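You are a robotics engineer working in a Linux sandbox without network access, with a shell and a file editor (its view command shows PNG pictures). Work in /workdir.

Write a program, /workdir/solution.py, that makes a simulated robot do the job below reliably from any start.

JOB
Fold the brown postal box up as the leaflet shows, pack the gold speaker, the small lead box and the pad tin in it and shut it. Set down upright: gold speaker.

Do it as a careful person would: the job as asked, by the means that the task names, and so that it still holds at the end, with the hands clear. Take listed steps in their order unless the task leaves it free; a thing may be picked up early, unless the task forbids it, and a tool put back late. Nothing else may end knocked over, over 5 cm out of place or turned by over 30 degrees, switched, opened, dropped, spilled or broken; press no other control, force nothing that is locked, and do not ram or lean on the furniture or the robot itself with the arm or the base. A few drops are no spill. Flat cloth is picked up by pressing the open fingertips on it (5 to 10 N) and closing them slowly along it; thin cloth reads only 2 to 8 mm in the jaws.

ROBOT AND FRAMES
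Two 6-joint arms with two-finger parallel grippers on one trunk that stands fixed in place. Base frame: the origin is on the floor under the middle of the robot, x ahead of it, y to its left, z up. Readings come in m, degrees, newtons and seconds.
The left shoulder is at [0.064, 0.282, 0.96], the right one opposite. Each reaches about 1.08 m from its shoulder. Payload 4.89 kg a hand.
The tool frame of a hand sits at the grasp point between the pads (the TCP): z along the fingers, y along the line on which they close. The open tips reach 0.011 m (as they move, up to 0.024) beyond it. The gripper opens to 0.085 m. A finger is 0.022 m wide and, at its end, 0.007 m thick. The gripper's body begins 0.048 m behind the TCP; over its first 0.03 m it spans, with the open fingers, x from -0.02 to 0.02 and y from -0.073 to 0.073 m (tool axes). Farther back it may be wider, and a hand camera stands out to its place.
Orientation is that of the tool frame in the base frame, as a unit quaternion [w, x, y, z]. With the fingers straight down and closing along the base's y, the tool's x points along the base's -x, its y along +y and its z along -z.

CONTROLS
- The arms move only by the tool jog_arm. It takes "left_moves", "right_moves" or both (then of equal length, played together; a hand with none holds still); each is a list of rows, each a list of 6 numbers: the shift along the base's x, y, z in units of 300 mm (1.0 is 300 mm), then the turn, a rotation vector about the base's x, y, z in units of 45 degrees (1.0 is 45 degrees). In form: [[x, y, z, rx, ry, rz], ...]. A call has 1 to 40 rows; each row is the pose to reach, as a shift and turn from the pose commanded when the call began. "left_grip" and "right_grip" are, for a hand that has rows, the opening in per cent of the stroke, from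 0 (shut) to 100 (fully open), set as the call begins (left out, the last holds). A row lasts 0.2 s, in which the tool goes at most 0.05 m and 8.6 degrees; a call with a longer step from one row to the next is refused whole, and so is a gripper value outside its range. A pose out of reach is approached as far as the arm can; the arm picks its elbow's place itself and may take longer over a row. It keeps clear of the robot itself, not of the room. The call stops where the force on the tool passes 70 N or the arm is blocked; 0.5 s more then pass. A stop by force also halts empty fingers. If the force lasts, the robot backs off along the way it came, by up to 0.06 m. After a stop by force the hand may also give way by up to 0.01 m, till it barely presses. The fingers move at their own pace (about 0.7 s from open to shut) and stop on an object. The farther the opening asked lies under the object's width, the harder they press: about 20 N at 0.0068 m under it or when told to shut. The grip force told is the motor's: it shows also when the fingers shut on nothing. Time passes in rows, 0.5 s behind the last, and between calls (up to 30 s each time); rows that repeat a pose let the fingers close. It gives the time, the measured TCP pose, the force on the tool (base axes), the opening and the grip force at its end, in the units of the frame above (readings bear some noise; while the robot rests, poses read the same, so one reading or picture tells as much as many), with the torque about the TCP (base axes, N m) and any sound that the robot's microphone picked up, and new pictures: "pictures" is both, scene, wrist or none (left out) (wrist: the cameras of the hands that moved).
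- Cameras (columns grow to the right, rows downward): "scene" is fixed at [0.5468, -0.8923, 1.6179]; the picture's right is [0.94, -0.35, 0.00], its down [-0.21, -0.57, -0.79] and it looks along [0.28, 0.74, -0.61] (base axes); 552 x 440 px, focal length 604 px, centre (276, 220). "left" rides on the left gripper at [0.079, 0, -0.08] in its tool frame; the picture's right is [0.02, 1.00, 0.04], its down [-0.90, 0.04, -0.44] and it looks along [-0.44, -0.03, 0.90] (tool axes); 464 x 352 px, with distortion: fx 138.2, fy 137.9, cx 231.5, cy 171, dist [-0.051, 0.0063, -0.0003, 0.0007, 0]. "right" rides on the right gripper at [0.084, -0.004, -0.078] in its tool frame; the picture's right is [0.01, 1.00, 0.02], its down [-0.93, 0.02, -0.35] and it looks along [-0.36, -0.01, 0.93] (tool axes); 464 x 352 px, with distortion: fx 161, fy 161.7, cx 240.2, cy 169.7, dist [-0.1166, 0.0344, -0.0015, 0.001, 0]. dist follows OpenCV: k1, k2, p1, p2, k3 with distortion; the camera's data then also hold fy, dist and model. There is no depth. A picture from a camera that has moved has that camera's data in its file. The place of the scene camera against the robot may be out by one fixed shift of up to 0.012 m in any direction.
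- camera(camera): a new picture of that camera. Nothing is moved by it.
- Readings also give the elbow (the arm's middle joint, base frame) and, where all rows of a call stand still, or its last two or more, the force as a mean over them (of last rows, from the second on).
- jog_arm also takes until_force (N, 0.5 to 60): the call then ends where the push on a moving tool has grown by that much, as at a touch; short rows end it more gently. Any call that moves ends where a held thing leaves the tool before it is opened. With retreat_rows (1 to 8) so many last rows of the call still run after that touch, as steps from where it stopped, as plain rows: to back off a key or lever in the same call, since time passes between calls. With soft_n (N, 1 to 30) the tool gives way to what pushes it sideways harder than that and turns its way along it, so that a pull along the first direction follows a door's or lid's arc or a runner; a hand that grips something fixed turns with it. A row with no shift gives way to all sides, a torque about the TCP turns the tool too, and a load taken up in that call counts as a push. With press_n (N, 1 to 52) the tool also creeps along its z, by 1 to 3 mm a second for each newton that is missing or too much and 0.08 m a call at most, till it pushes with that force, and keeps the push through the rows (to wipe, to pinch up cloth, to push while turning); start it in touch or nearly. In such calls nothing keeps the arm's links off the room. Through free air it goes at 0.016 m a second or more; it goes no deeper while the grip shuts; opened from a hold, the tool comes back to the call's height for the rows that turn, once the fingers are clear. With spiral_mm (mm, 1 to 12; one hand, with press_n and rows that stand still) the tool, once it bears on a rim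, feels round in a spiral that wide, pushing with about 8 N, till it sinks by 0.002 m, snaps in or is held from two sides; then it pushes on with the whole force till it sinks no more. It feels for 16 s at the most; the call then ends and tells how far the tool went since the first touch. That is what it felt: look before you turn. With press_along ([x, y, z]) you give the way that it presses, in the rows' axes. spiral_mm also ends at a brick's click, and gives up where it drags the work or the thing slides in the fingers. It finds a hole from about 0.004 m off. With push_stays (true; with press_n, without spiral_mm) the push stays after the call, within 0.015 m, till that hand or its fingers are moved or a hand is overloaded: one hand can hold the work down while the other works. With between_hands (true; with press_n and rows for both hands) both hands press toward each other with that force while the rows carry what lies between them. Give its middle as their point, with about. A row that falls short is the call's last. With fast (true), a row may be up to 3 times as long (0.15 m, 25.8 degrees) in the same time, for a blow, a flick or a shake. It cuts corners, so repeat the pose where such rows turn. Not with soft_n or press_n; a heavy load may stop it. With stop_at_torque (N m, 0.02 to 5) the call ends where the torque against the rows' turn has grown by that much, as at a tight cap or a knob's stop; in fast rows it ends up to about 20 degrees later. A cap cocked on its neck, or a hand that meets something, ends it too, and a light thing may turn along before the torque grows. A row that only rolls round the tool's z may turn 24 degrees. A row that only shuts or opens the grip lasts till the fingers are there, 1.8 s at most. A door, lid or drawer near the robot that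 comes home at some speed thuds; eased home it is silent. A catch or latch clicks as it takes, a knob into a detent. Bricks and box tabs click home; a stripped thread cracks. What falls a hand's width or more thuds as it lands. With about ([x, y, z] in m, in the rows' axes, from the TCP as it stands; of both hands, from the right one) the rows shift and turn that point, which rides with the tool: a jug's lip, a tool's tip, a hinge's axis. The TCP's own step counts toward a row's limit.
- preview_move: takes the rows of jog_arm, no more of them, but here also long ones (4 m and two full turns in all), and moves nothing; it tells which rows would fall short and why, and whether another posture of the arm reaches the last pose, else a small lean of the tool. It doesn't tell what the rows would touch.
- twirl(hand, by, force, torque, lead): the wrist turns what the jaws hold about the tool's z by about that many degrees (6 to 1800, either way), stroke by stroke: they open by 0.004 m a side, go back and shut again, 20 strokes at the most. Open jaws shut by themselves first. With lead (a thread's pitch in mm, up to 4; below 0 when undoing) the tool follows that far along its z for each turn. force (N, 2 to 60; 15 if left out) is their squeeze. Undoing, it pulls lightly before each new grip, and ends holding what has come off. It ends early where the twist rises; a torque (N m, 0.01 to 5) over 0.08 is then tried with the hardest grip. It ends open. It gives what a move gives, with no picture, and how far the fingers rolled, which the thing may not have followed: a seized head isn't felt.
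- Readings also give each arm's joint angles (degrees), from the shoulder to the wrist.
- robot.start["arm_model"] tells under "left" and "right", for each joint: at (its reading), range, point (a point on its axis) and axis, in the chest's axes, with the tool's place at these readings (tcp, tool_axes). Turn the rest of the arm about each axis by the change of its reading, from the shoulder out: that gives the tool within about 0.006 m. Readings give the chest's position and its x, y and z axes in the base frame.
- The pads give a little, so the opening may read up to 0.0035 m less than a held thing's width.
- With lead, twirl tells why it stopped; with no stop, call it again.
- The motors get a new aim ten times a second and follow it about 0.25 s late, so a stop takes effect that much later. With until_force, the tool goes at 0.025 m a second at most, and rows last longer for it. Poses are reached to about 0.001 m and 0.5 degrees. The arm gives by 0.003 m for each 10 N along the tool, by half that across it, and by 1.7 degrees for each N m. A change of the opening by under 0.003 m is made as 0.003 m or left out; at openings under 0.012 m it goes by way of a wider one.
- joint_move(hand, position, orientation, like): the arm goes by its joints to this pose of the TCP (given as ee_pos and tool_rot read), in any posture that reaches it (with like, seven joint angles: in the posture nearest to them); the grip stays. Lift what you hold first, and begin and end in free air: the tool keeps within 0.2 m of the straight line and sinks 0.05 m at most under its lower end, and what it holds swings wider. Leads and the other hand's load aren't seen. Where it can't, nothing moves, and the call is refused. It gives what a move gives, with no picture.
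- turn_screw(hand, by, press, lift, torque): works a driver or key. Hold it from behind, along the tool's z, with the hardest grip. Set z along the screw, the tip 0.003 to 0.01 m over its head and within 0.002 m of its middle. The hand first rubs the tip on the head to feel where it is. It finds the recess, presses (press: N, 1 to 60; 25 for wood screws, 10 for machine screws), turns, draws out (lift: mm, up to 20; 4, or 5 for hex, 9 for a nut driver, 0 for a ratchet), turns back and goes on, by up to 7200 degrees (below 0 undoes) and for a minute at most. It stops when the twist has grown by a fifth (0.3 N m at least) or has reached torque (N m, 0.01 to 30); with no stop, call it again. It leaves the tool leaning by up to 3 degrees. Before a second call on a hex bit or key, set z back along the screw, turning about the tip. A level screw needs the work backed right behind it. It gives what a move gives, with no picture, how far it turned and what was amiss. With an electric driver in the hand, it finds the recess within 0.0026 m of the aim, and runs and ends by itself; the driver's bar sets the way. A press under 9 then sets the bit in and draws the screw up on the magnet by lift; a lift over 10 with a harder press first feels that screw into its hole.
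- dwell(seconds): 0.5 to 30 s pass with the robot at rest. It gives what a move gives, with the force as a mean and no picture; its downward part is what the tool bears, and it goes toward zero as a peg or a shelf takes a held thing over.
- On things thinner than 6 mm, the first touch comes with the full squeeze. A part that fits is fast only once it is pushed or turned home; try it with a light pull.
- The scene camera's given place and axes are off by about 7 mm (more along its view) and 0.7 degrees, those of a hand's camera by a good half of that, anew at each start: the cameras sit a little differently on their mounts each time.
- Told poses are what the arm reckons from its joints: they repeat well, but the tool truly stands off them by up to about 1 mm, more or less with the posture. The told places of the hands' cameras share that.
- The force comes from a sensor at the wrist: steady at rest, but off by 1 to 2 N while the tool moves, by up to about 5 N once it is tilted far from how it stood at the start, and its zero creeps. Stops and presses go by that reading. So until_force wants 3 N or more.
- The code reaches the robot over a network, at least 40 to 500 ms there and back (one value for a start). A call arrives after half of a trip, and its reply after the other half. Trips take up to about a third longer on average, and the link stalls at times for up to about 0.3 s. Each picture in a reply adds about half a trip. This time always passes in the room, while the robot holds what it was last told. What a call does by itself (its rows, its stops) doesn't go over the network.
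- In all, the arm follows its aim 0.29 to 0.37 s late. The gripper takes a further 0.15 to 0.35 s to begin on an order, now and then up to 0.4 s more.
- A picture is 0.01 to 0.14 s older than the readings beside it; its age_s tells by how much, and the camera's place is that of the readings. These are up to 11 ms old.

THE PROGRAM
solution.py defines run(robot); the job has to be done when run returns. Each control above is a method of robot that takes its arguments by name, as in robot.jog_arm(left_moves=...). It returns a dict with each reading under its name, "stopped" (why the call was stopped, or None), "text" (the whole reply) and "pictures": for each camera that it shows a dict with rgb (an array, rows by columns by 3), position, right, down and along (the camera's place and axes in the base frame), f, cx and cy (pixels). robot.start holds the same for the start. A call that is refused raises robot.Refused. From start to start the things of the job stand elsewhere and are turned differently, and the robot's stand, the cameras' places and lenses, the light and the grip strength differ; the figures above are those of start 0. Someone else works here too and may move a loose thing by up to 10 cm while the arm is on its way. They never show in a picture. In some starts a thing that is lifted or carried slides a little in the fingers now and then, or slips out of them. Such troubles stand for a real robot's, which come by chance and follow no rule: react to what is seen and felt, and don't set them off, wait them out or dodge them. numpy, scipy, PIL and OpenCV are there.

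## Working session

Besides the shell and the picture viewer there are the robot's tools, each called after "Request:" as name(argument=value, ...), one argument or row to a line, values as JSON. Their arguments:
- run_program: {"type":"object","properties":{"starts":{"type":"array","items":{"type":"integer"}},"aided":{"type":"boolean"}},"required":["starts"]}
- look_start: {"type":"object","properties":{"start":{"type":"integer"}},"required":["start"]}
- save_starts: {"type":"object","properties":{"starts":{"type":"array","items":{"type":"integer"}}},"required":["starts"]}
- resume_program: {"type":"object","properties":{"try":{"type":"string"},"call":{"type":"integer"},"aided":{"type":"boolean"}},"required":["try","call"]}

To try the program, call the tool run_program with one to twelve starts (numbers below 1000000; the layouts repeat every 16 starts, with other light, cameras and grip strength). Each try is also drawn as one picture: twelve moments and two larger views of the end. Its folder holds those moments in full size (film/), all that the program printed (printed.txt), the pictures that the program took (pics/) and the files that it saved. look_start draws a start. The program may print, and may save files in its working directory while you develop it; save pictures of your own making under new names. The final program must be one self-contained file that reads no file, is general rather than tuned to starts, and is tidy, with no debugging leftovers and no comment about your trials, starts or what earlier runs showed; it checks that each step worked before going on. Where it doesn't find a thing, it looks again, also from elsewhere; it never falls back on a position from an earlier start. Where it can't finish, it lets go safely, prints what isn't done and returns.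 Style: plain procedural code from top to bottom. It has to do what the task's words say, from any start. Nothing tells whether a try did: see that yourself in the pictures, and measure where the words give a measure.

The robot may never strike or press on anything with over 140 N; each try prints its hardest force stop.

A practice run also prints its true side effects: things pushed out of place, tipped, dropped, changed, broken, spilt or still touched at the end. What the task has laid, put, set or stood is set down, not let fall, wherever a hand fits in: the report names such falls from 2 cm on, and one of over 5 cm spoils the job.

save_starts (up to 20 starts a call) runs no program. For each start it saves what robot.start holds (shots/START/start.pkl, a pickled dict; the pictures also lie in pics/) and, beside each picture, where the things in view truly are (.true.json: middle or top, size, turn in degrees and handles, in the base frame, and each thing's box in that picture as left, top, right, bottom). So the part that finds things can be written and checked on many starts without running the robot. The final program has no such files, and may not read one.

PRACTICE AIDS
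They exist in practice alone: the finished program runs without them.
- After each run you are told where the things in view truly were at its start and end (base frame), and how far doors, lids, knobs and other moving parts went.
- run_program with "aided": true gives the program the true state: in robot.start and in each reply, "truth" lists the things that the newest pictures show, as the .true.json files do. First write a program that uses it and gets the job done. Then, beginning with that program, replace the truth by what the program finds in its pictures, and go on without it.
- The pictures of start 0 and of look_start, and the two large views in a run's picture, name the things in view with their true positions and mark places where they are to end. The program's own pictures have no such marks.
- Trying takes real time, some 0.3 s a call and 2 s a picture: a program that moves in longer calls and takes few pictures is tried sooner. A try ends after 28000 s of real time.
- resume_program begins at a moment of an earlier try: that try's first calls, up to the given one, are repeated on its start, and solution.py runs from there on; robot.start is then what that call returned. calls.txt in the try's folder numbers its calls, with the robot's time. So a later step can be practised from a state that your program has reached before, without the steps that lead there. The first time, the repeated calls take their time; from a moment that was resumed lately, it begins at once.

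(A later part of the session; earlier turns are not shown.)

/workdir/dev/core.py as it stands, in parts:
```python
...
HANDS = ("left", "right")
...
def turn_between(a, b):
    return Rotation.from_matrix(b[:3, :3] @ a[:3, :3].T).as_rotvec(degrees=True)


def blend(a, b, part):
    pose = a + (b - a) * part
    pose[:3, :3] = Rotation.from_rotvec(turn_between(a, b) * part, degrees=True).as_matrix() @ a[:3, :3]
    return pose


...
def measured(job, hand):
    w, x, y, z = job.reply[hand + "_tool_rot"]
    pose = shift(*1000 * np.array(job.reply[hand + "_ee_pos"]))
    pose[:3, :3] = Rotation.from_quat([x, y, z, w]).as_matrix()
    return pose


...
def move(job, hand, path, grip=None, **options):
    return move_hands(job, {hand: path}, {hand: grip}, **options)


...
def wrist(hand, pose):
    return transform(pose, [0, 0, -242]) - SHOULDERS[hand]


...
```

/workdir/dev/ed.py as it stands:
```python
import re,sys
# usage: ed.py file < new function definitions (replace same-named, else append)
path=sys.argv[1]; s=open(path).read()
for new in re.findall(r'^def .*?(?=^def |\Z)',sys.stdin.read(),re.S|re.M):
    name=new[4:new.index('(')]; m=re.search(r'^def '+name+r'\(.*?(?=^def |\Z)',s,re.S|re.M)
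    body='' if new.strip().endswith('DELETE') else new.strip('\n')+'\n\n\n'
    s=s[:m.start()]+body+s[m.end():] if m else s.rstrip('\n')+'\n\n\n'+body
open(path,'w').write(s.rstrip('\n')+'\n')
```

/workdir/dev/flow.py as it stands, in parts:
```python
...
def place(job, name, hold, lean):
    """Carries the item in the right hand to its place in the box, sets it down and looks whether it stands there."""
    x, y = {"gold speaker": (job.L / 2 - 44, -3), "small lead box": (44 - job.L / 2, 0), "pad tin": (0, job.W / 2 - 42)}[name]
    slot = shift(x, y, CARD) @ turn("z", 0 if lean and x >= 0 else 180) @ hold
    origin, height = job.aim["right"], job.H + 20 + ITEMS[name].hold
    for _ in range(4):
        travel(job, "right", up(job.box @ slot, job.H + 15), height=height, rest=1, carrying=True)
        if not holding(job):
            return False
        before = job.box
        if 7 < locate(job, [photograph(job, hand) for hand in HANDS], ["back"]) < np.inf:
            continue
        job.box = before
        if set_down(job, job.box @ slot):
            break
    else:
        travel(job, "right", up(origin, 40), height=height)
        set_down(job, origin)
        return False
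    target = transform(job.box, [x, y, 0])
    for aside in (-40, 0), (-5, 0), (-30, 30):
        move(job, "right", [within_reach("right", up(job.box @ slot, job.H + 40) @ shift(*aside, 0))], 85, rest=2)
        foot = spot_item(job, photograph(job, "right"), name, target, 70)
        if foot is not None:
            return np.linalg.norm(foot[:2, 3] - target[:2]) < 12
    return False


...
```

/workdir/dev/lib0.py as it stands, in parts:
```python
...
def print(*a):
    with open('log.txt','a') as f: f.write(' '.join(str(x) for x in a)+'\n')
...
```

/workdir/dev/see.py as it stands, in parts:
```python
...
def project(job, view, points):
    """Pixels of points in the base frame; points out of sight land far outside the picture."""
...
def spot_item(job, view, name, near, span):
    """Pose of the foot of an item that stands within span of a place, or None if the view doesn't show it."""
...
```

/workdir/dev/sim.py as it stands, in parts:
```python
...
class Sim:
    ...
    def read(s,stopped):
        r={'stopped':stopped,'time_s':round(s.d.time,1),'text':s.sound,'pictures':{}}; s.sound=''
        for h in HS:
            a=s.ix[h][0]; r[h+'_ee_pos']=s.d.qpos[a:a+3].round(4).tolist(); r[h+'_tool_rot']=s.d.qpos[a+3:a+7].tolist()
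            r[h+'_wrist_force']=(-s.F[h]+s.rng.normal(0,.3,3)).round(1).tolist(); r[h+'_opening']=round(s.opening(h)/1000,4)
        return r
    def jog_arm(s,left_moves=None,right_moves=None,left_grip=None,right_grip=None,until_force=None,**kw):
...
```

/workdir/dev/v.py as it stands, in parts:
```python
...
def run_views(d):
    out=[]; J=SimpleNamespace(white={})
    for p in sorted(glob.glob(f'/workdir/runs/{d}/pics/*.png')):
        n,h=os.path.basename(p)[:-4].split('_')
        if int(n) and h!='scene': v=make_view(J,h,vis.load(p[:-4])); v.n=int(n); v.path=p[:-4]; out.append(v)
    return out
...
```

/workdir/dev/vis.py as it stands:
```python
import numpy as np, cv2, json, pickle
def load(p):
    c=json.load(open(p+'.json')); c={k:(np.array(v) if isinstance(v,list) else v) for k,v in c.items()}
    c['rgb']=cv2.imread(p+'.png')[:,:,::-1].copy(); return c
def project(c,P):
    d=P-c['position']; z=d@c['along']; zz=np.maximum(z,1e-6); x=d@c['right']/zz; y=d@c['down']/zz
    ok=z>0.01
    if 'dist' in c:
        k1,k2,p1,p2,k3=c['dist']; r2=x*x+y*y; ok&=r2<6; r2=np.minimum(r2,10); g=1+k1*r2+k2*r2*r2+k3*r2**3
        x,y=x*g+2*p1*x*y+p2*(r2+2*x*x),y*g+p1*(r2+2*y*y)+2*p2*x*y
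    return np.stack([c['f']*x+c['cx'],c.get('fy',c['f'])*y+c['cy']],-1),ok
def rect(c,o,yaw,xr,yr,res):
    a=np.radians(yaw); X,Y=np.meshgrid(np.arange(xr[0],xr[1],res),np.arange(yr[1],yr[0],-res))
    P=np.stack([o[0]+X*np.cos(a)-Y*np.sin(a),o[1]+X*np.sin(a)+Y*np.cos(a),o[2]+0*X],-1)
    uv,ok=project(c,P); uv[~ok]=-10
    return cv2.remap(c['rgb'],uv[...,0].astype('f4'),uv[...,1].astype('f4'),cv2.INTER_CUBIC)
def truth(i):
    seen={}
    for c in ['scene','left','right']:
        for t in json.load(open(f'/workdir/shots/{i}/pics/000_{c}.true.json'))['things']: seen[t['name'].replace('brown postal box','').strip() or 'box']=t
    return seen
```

View /workdir/tmp/a.png

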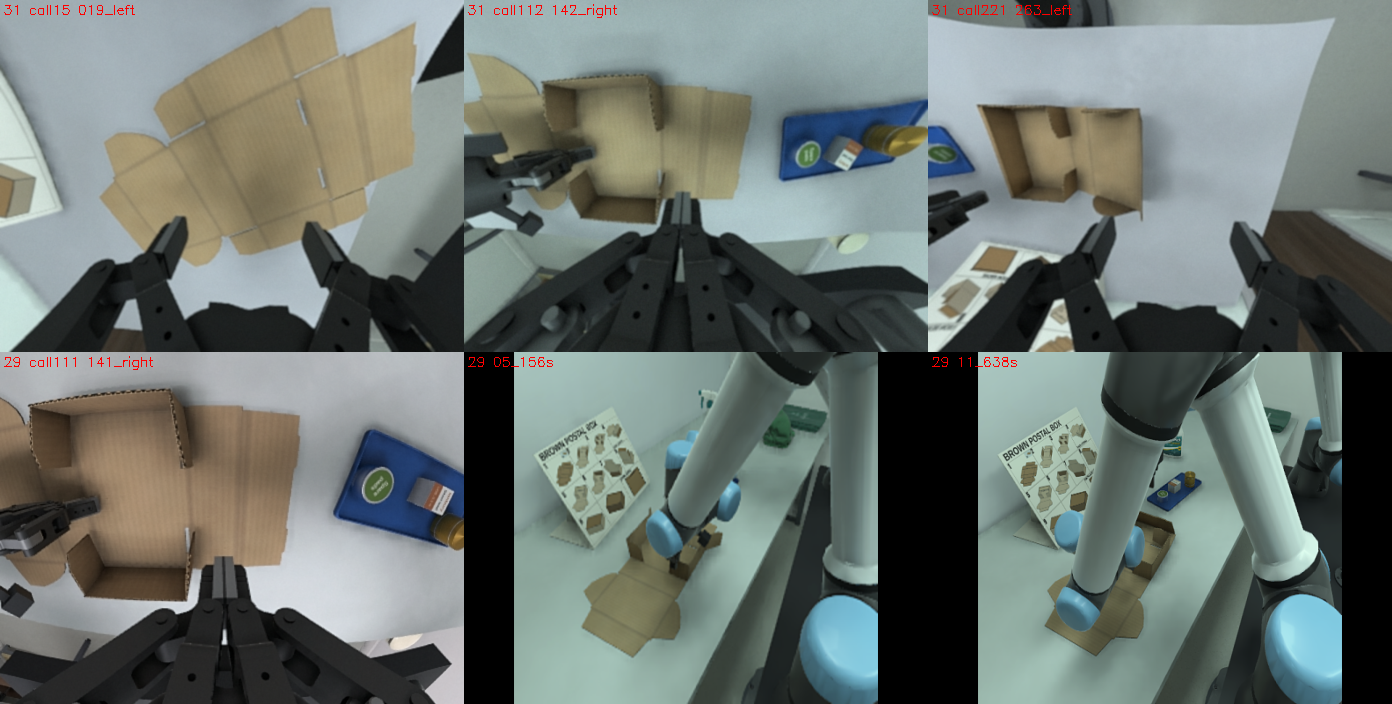

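```bash
cd /workdir && python3 dev/p.py 3 1 40_31:222 224:130,40,350,207 263:130,40,350,207; python3 - <<'E'
exec(open('/workdir/dev/v.py').read())
d='040_start31'; job=SimpleNamespace(**pickle.load(open(f'runs/{d}/state7.pkl','rb'))[2])
for v in run_views(d):
    if v.hand=='right' and (v.n>260 or v.n==142):
        p=project(job,v,np.array([562,16,770.]))
        if 0<p[0]<464 and 0<p[1]<240:
            r=spot_item(job,v,'pad tin',[562,16],70); print(v.n,p.round(),round(float(job.debug),2),end=' | ')
E
grep -h "out of reach" runs/040_*/log.txt | sed 's/ [LRlr] \[[-0-9,]*\]//g; s/out of reach, approached as far as the arm can//' | cut -c1-170
```

```text
142 [342. 156.] 0.91 | 262 [ 82. 134.] 0.74 | 265 [319. 145.] 0.0 | 267 [346.  32.] 0.0 | 274 [ 37. 138.] 0.72 | 283 [ 64. 122.] 0.87 | 285 [319. 145.] 0.0 | 287 [300. 107.] 0.0 | 297 [ 59. 205.] 0.62 | 305 [ 62. 175.] 0.69 | 307 [319. 144.] 0.0 | 309 [397. 150.] 0.0 | 311 [213. 142.] 0.0 | 313 [117. 143.] 0.59 | 316 [213. 131.] 0.0 | 319 [213. 165.] 0.0 | 322 [258. 142.] 0.0 | 325 [168. 142.] 0.07 | 328 [182. 128.] 0.16 | 330 [319. 145.] 0.0 | 332 [396. 149.] 0.0 | 334 [213. 142.] 0.0 | 336 [116. 143.] 0.61 | 339 [210. 129.] 0.0 | 342 [210. 163.] 0.0 | 345 [256. 141.] 0.0 | 348 [165. 140.] 0.1 | 351 [179. 128.] 0.2 | 353 [319. 145.] 0.0 | 355 [397. 149.] 0.0 | 357 [213. 142.] 0.0 | 359 [116. 143.] 0.65 | 361 [209. 130.] 0.0 | 365 [210. 164.] 0.0 | 368 [256. 140.] 0.0 | 371 [165. 141.] 0.1 | 374 [180. 128.] 0.2 | 376 [319. 144.] 0.0 | 378 [397. 149.] 0.0 | 380 [213. 142.] 0.0 | 382 [117. 143.] 0.56 | 384 [213. 131.] 0.0 | 387 [214. 165.] 0.0 | 390 [258. 142.] 0.0 | 394 [168. 142.] 0.07 | 45 push_over 81.7 L e[-116,1,-3] left hand : row 3 (row 3: the arm would meet the robot's body; short by 0.009 m and 0.0 degrees)
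```

View /workdir/tmp/a.png

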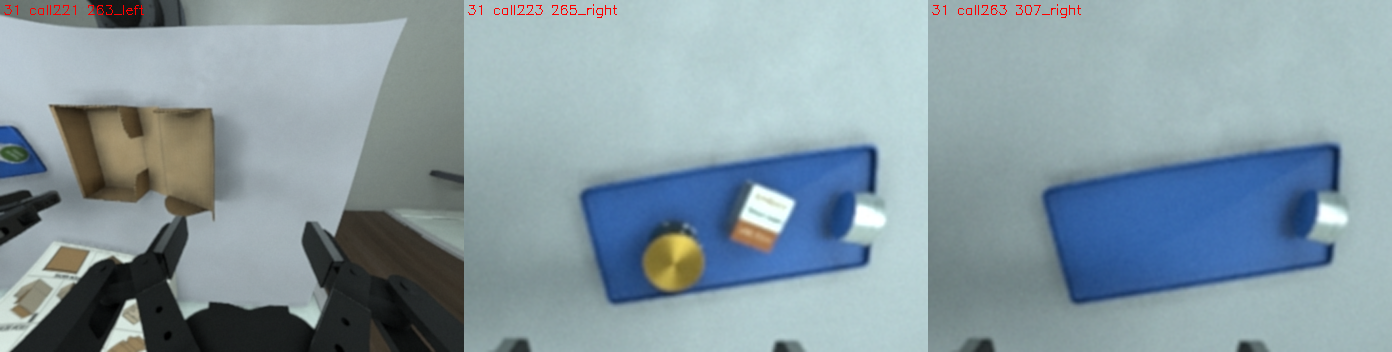

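```bash
cd /workdir && ls runs/040_start19/pics | sed -n 8,14p | tr '\n' ' '; for d in runs/040_* runs/039_start{7,17,24}; do echo -n "${d#runs/}: "; python3 dev/l.py ${d#runs/} 7 7 | grep -E "pick|set_down.* o[0-9]" | grep -oE " o[0-9.]+(g[0-9]+)?|stopped.{30}|heard.{10}" | tr -d '\n' | cut -c1-140; echo -n " | looks "; python3 dev/l.py ${d#runs/} 7 7 | grep -o "#I" | wc -l; done; python3 dev/l.py 040 0 1 s | grep -oE "#####.*|#F [0-9]{3,4} \[[^]]*\]( [0-9.]+ [0-9.]+ [0-9.]+)?|> \[[^]]*\]" | tr '\n' ' ' | sed 's/#####/\n/g; s/#F //g' | cut -c1-330
```

```text
002_left.png 003_right.json 003_right.png 006_left.json 006_left.png 009_left.json 009_left.png 040_start16:  o48.4g20 o56.8 o36.8 o36.4g7 o44.5 o38.4g19 o46.4
 | looks 15
040_start19:  o47.5g26 o55.9 o47.3 o45.6g4 o45.1g14 o53.6 o38.4g27 o46.8
 | looks 15
040_start20:  o49.6g36 o57.5 o47.2 o45.6g9 o54.0 o39.6g37 o47.6
 | looks 15
040_start21:  | looks 0
040_start22:  o49.9g32 o58.1 o47.2 o46.0g5 o54.2 o41.3g32 o49.1
 | looks 15
040_start23:  o48.4g22 o56.9 o37.2 o35.5g6 o43.2 o42.4g22 o51.2
 | looks 18
040_start26:  o46.4g41 o54.8 o46.8 o45.6g5 o54.4stopped in row 2 (right hand): the fo o42.0g40 o50.8
 | looks 19
040_start27:  o46.1g43 o54.0 o37.3 o36.0g6 o44.5 o42.8g44 o51.1
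 | looks 15
040_start28:  o47.9g26 o56.4 o37.2 o36.0g4 o35.5g12 o44.0 o42.8g26 o51.2
 | looks 15
040_start29:  | looks 0
040_start31:  o46.7g28 o55.1 o37.3 o36.5g4 o35.9g15 o44.0
 | looks 83
040_start9:  o49.2g38 o57.8 o47.2 o45.9g8 o54.5 o42.9g38 o51.5
 | looks 16
039_start7:  o48.5 o56.8 o35.2 o43.2 o42.3 o51.2
 | looks 15
039_start17:  o49.7 o58.0 o34.9 o42.8 o38.2 o46.8
 | looks 15
039_start24:  o48.8 o57.2 o44.8 o52.8 o42.0 o50.3
 | looks 20

 040_start16 > [] 682 [-2,-4,-1,-0.0] > [-2,-4,-1,-0.0] 270 [-5,1,-1,0.1] 1868 [-0,-0,-0,-0.0] 190.6 128.0 60.2 > [-0,-0,-0,-0.0] 294 [-0,-0,-0,-0.1] > [-19,10,-0,8.9] 607 [-0,-0,-0,0.3] > [-0,-0,-0,0.3] 254 [-0,-0,-0,0.1] > [-10,9,-0,3.8] 631 [1,-0,-0,-0.3] > [1,-0,-0,-0.3] 238 [1,-0,-0,-0.3] > [-5,0,-0,-1.0] 585 [-0,-1,-0,-0.2
 040_start19 > [] 820 [3,-2,-8,0.0] > [3,-2,-8,0.0] 247 [-2,-4,-8,0.1] 1967 [-1,-0,-0,-0.0] 203.1 129.1 58.5 > [-1,-0,-0,-0.0] 256 [-1,-0,-0,-0.1] > [5,-0,-0,0.9] 665 [-0,-1,-0,0.2] > [-0,-1,-0,0.2] 317 [-0,-0,-0,0.2] 
 040_start20 > [] 866 [1,-5,-1,0.3] > [1,-5,-1,0.3] 269 [-4,-1,-1,0.2] 2146 [-0,0,-0,0.2] 197.3 136.5 63.4 > [-0,0,-0,0.2] 275 [-0,-0,-0,0.1] > [4,0,-0,0.9] 645 [0,-0,-0,0.3] > [0,-0,-0,0.3] 318 [0,0,-0,0.3] 
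 040_start21 > [] 1056 [1,-0,-3,0.1] > [1,-0,-3,0.1] 300 [2,-2,-3,0.2] 2226 [0,-1,-0,-0.1] 200.0 131.3 64.0 > [0,-1,-0,-0.1] 278 [1,-1,-0,0.3] > [6,-3,-0,0.3] 681 [0,-1,-0,-0.3] > [-1,-1,-0,-0.3] 341 [0,-1,-0,-0.2] 
 040_start22 > [] 866 [-0,-2,-6,-0.4] > [-0,-2,-6,-0.4] 214 [-2,-0,-6,-0.6] 2062 [0,-0,-0,-0.5] 193.6 127.7 58.7 > [0,-0,-0,-0.5] 283 [0,0,-0,-0.6] > [-4,3,-0,0.7] 560 [-0,-0,-0,0.2] > [-0,-0,-0,0.2] 283 [-1,-0,-0,0.2] > [6,-1,-0,1.0] 667 [-0,1,-0,0.1] > [-0,1,-0,0.1] 314 [0,1,-0,0.2] 
 040_start23 > [] 898 [-1,-0,6,-0.0] > [-1,-0,6,-0.0] 286 [-3,-0,6,-0.1] 2012 [-1,1,-0,0.1] 186.6 140.7 62.2 > [-1,1,-1,0.1] 262 [-0,1,-1,0.2] > [-4,1,-1,1.2] 526 [-1,-1,-1,0.4] > [-1,-1,-1,0.4] 274 [-2,-1,-1,0.3] > [1,-2,-1,-0.0] 653 [0,-0,-1,-0.2] > [-1,-1,-0,-0.2] 304 [-1,-1,-0,-0.1] 
 040_start26 > [] 885 [-4,-3,4,-0.1] > [-4,-3,4,-0.1] 262 [-4,3,4,-0.2] 2116 [-0,0,-0,-0.3] 196.6 137.8 58.7 > [-0,0,-0,-0.3] 248 [-0,0,-0,-0.2] > [-3,3,-0,0.6] 517 [-0,1,-0,0.2] > [-0,1,-0,0.2] 191 [-1,1,-0,0.2] > [-5,-1,-0,0.0] 596 [1,0,-0,-0.4] > [-0,-1,-0,-0.4] 280 [-0,-1,-0,-0.3] 
 040_start27 > [] 770 [-2,-0,-1,0.2] > [-2,-0,-1,0.2] 238 [-2,0,-1,0.0] 2061 [-1,0,-1,0.5] 208.2 133.2 58.1 > [-1,0,-1,0.5] 295 [-1,0,-1,0.4] > [-6,-2,-1,1.7] 535 [-1,0,-1,0.2] > [-1,0,-1,0.2] 314 [-1,0,-1,0.2] > [6,-1,-1,1.0] 632 [-0,-0,-1,0.1] > [-0,-0,-1,0.1] 324 [-0,0,-1,0.1] 
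 040_start28 > [] 965 [0,-1,6,-0.1] > [0,-1,6,-0.1] 284 [-2,-0,6,-0.1] 2107 [-1,0,-0,-0.1] 187.2 125.2 58.7 > [-1,0,-0,-0.1] 315 [-0,0,-0,-0.2] > [-0,1,-0,1.0] 615 [-1,0,-0,0.4] > [-1,0,-0,0.4] 333 [-0,0,-0,0.2] > [4,1,-0,0.8] 673 [0,-0,-0,0.3] > [0,-0,-0,0.3] 329 [1,-0,-0,0.4] 
 040_start29 > [] 990 [2,-3,-1,-0.2] > [2,-3,-1,-0.2] 280 [-1,-0,-1,-0.1] 2040 [1,0,-0,-0.2] 211.2 139.3 61.1 > [1,0,-0,-0.2] 245 [1,1,-0,-0.1] > [8,2,-0,-0.9] 612 [1,-1,-0,0.1] > [1,-1,-0,0.1] 305 [1,-0,-0,0.1] 
 040_start31 > [] 951 [-2,-2,-3,-0.0] > [-2,-2,-3,-0.0] 277 [-3,2,-3,-0.0] 2084 [-0,0,-1,0.2] 193.1 134.6 63.4 > [-0,0,-1,0.2] 288 [-0,0,-1,0.2] > [0,0,-1,1.0] 670 [0,-1,-1,0.6] > [0,-1,-1,0.6] 331 [0,-0,-1,0.6] 
 040_start9 > [] 857 [-4,0,-1,0.4] > [-4,0,-1,0.4] 202 [0,1,-1,0.6] 2065 [0,-1,0,0.3] 196.6 130.5 58.4 > [0,-1,0,0.3] 267 [-0,-1,0,0.3] > [-6,-1,0,-0.0] 559 [-1,-0,0,0.3] > [-1,-0,0,0.3] 247 [-0,0,0,0.4] 
```

```bash
cd /workdir && for d in 040_start23 040_start26 039_start24; do python3 dev/l.py $d 7 7 | grep -E "#I|stopped|reach" | sed 's/gold speaker/G/g; s/small lead box/B/g; s/pad tin/T/g; s/^.*take_front.*#F//; s/#S [^#]*#F[^#]*//' | cut -c1-300; echo; done
```

```text
 296 [-0,-1,-0,-0.5] 26,-3,49,97,97,90,90 > [-0,-1,-0,-0.5] l-2 #I G [ 1. -2.] -83 #I B [-1.  1.] 7 #I T [ 1. -1.] 88 #I G [-1. -1.] -83
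248 place 545.2 R o85.2 > [-0,0,-0,0.5] #I G [0. 0.] -32 #I G None #I B None #I T [ 1. -2.] 88 #I G None #I B [ 0. -2.] 1 #I T [1. 2.] 88 #I B [1. 0.] 1
269 place 581.2 R o85.2 #I B [1. 1.] -2 #I G None #I B None #I T [ 1. -2.] 88 #I T [0. 0.] 88
287 place 611.8 R o85.2 #I T [1. 1.] 100

 334 [0,1,-0,-0.1] 31,5,52,97,97,90,91 > [0,1,-0,-0.1] l7 #I G [-0. -1.] -41 #I B [ 1. -1.] 3 #I T [1. 1.] 42 #I G [-2.  0.] -41
251 place 560.7 R o84.8 #I G [-1. -0.] 21 #I G None #I B [ 1. -1.] 9 #I T [ 2. -0.] 42 #I B [-0.  1.] 0
271 place 594.7 R o85.3 #I B [1. 2.] -1 #I G None #I B None #I T [ 2. -0.] 42 #I T [ 1. -0.] 42
278 pick 606.5 R [-1,1,2] e[1,0,8] stopped in row 2 (right hand): the force on the tool changed by as much as was asked; the commanded pose now lies on the row's line, as far along as the tool go #I G None #I B None #I T [-1.  0.] 42 #I T [0. 0.] 42; R; R [0,0,3] o42.0g40 
297 place 638.5 R o85.3 #I T [0. 0.] 64

 287 [0,0,-1,-0.2] 29,7,50,97,97,90,90 > [0,0,-1,-0.2] l8 #I G [2. 0.] 170 #I B [3. 1.] 4 #I T [2. 0.] -27 #I G [1. 0.] 170
251 place 515.8 R o84.7 #I G [-0.  0.] -177 #I G None #I B [3. 1.] 4 #I T [2. 0.] -27 #I B [ 0. -1.] 1
257 travel 526.4 R e[-28,-10,16] o58.0 right hand out of reach, approached as far as the arm can: row 1 (row 1: joint 6 at its end (1 is at the shoulder); short by 0.011 m and 3.0 degrees)
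258 pick 528.0 R e[-19,-8,44] right hand out of reach, approached as far as the arm can: row 1 (row 1: joint 6 at its end (1 is at the shoulder); short by 0.012 m and 2.0 degrees) #I G None #I B [-0.  1.] -1 #I T [3. 2.] -27 #I B [1. 0.] -1; R [-1,2,0]; R [0,2,0] o44.8 
276 place 561.6 R o85.1 #I B None; R o85.1 #I B [2. 1.] -1 #I G None #I B None #I T [2. 0.] -27 #I T [2. 1.] -27
296 place 592.2 R o85.1 #I T [2. 0.] -15
```

```bash
cd /workdir && mkdir -p old && cp dev/{core,see,steps,flow,main}.py old/
python3 dev/ed.py dev/core.py <<'E'
def move_hands(job, paths, grips=None, speed=200, rest=0, **options):
    """Takes the hands through their poses. False after a touch that was asked for; raises if a hand can't go on."""
    rows = {hand: [job.aim[hand]] for hand in paths}
    for goals in zip(*paths.values()):
        starts = [rows[hand][-1] for hand in paths]
        count = 1 + int(max(max(distance(a, b) / (0.2 * speed), np.linalg.norm(turn_between(a, b)) / 8.4)
                            for a, b in zip(starts, goals)))
        for hand, a, b in zip(paths, starts, goals):
            rows[hand] += [blend(a, b, (k + 1) / count) for k in range(count)]
    rows = {hand: poses[1:] + poses[-1:] * rest for hand, poses in rows.items()}
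    repeats = 3
    while any(rows.values()):
        reply = jog(job, {hand: poses[:40] for hand, poses in rows.items()}, grips or {}, options)
        row = re.search(r"(stopped in|out of reach.*?) row (\d+).*", reply["text"])
        done = int(row[2]) if row else 40
        if "held thing left" in reply["text"] and not job.load:
            repeats -= 1
            done -= repeats > 0
        elif reply["stopped"] and "as was asked" in reply["text"]:
            return False
        elif reply["stopped"] or row and any(distance(job.aim[hand], rows[hand][done - 1]) > 12 for hand in rows):
            raise RuntimeError(row[0] if row else reply["stopped"])
        else:
            grips = None
        rows = {hand: poses[done:] for hand, poses in rows.items()}
    return True


def jog(job, rows, grips, options):
    """One call of jog_arm. A stop takes the push off a resting hand, so that push is restored."""
    call = dict(options)
    for hand, poses in rows.items():
        start, job.aim[hand] = job.aim[hand], poses[-1]
        call[hand + "_moves"] = [np.r_[(p - start)[:3, 3] / 300, turn_between(start, p) / 45].tolist() for p in poses]
        if grips.get(hand) is not None:
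            call[hand + "_grip"] = min(100.0, grips[hand] / 0.85)
    reply = job.reply = job.robot.jog_arm(**call)
    job.sounds += "".join(re.findall("heard:.*", reply["text"]))
    if reply["stopped"] or "out of reach" in reply["text"]:
        wanted = dict(job.aim)
        job.aim.update({hand: measured(job, hand) for hand in (HANDS if reply["stopped"] else rows)})
        for hand in set(HANDS) - set(rows):
            if "held thing left" in reply["text"] and distance(wanted[hand], job.aim[hand]) > 2:
                move(job, hand, [wanted[hand]], speed=40)
    return reply


def distance(a, b):
    return np.linalg.norm((a - b)[:3, 3])


def body_room(hand, pose):
    return np.hypot(*wrist(hand, pose)[:2]) - 288
E
grep -h "stopped in\|out of reach" runs/*/log.txt | grep -oE "(stopped in|out of reach).*" | sed 's/[0-9.]\+/N/g; s/left hand\|right hand/H/' | cut -c1-150 | sort | uniq -c | sort -rn | head -14; grep -h "blocked\|stopped" runs/*/log.txt | grep -v "stopped in row" | head -3 | cut -c1-250; for s in 19 23 22 27 28; do python3 dev/l.py 040_start$s 8 8 | grep shut_lid | sed 's/.*> \([^>]*> [^>]*> [^>]*\)$/\1/' | cut -c1-300; done; python3 dev/l.py 040 5 6 s | grep -oE "\] [0-9]+ " | tr -d '\n]'
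```

```text
     72 stopped in row N (H): the held thing left the tool; the commanded pose is now the measured one
     36 out of reach, approached as far as the arm can: row N (row N: the arm would meet the robot's body; short by N m and N degrees)
     12 out of reach, approached as far as the arm can: row N (row N: the arm would meet the other arm; short by N m and N degrees)
      8 stopped in row N (H): the force on the tool passed its limit at N N (the readings are from after the stop); the commanded pose is now the measured one
      8 out of reach, approached as far as the arm can: row N (row N: joint N at its end (N is at the shoulder); short by N m and N degrees) stops so far: N, 
      8 out of reach, approached as far as the arm can: row N (row N: joint N at its end (N is at the shoulder); short by N m and N degrees)
      6 out of reach, approached as far as the arm can: row N (row N: the arm would meet the other arm; short by N m and N degrees) H out of reach, approached
      2 out of reach, approached as far as the arm can: row N (row N: the arm would meet the other arm; short by N m and N degrees) stops so far: N
      1 stopped in row N (H): the force on the tool passed its limit at N N (the readings are from after the stop); the commanded pose is now the measured on
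      1 stopped in row N (H): the force on the tool changed by as much as was asked; the commanded pose now lies on the row's line, as far along as the tool g
      1 out of reach, approached as far as the arm can: row N (row N: the arm would meet the other arm; short by N m and N degrees) stops so far: N stopped in
[0,1,-0,-0.3] flap108 l60 b88 nbe90 rbe90; L [0,4,4] e[0,1,2] R [-2,-6,7] e[1,0,2]; R > l77 flap98; L [0,2,4] e[0,1,2] > l92 b90 flap89; L
flap109 l58 b89 nbe90 rbe90; L [0,3,5] e[0,1,2] R [-2,-3,7] e[0,0,4]; R > l76 flap99; L [1,1,3] > l92 flap88; L
[1,2,-0,0.3] flap106 l62 b86 nbe89 rbe89; L [-1,4,6] e[0,1,2] R [-3,-4,10] e[0,0,3]; R [-2,1,0] e[0,0,-2] > [1,1,-0,0.3] l78 flap96; L [-1,0,5] > l94 b89 rbe91 nbe91 flap86; L
[0,2,-1,-0.2] flap110 l61 b87 rbe89 nbe89; L [-1,2,4] e[1,0,2] R [1,-3,7]; R > [0,-0,-1,-0.2] l79 flap96; L [-2,0,5] > l93 b89 flap87 rbe92 nbe92; L
[1,2,-0,0.1] flap107 l63 b87 nbe89 rbe89; L [-2,2,5] R [1,-2,7] e[1,0,3]; R > [-0,-1,-0,0.1] l79 flap96; L [0,0,4] > l94 b89 nbe91 flap86 rbe91; L
 2  34  34  34  4  34  34  4  32  33  5  36  36  36  36  4  30  30  4  34  34  34  3  36  36  4  37  37  37  2  32  32  3  35  35  35 
```

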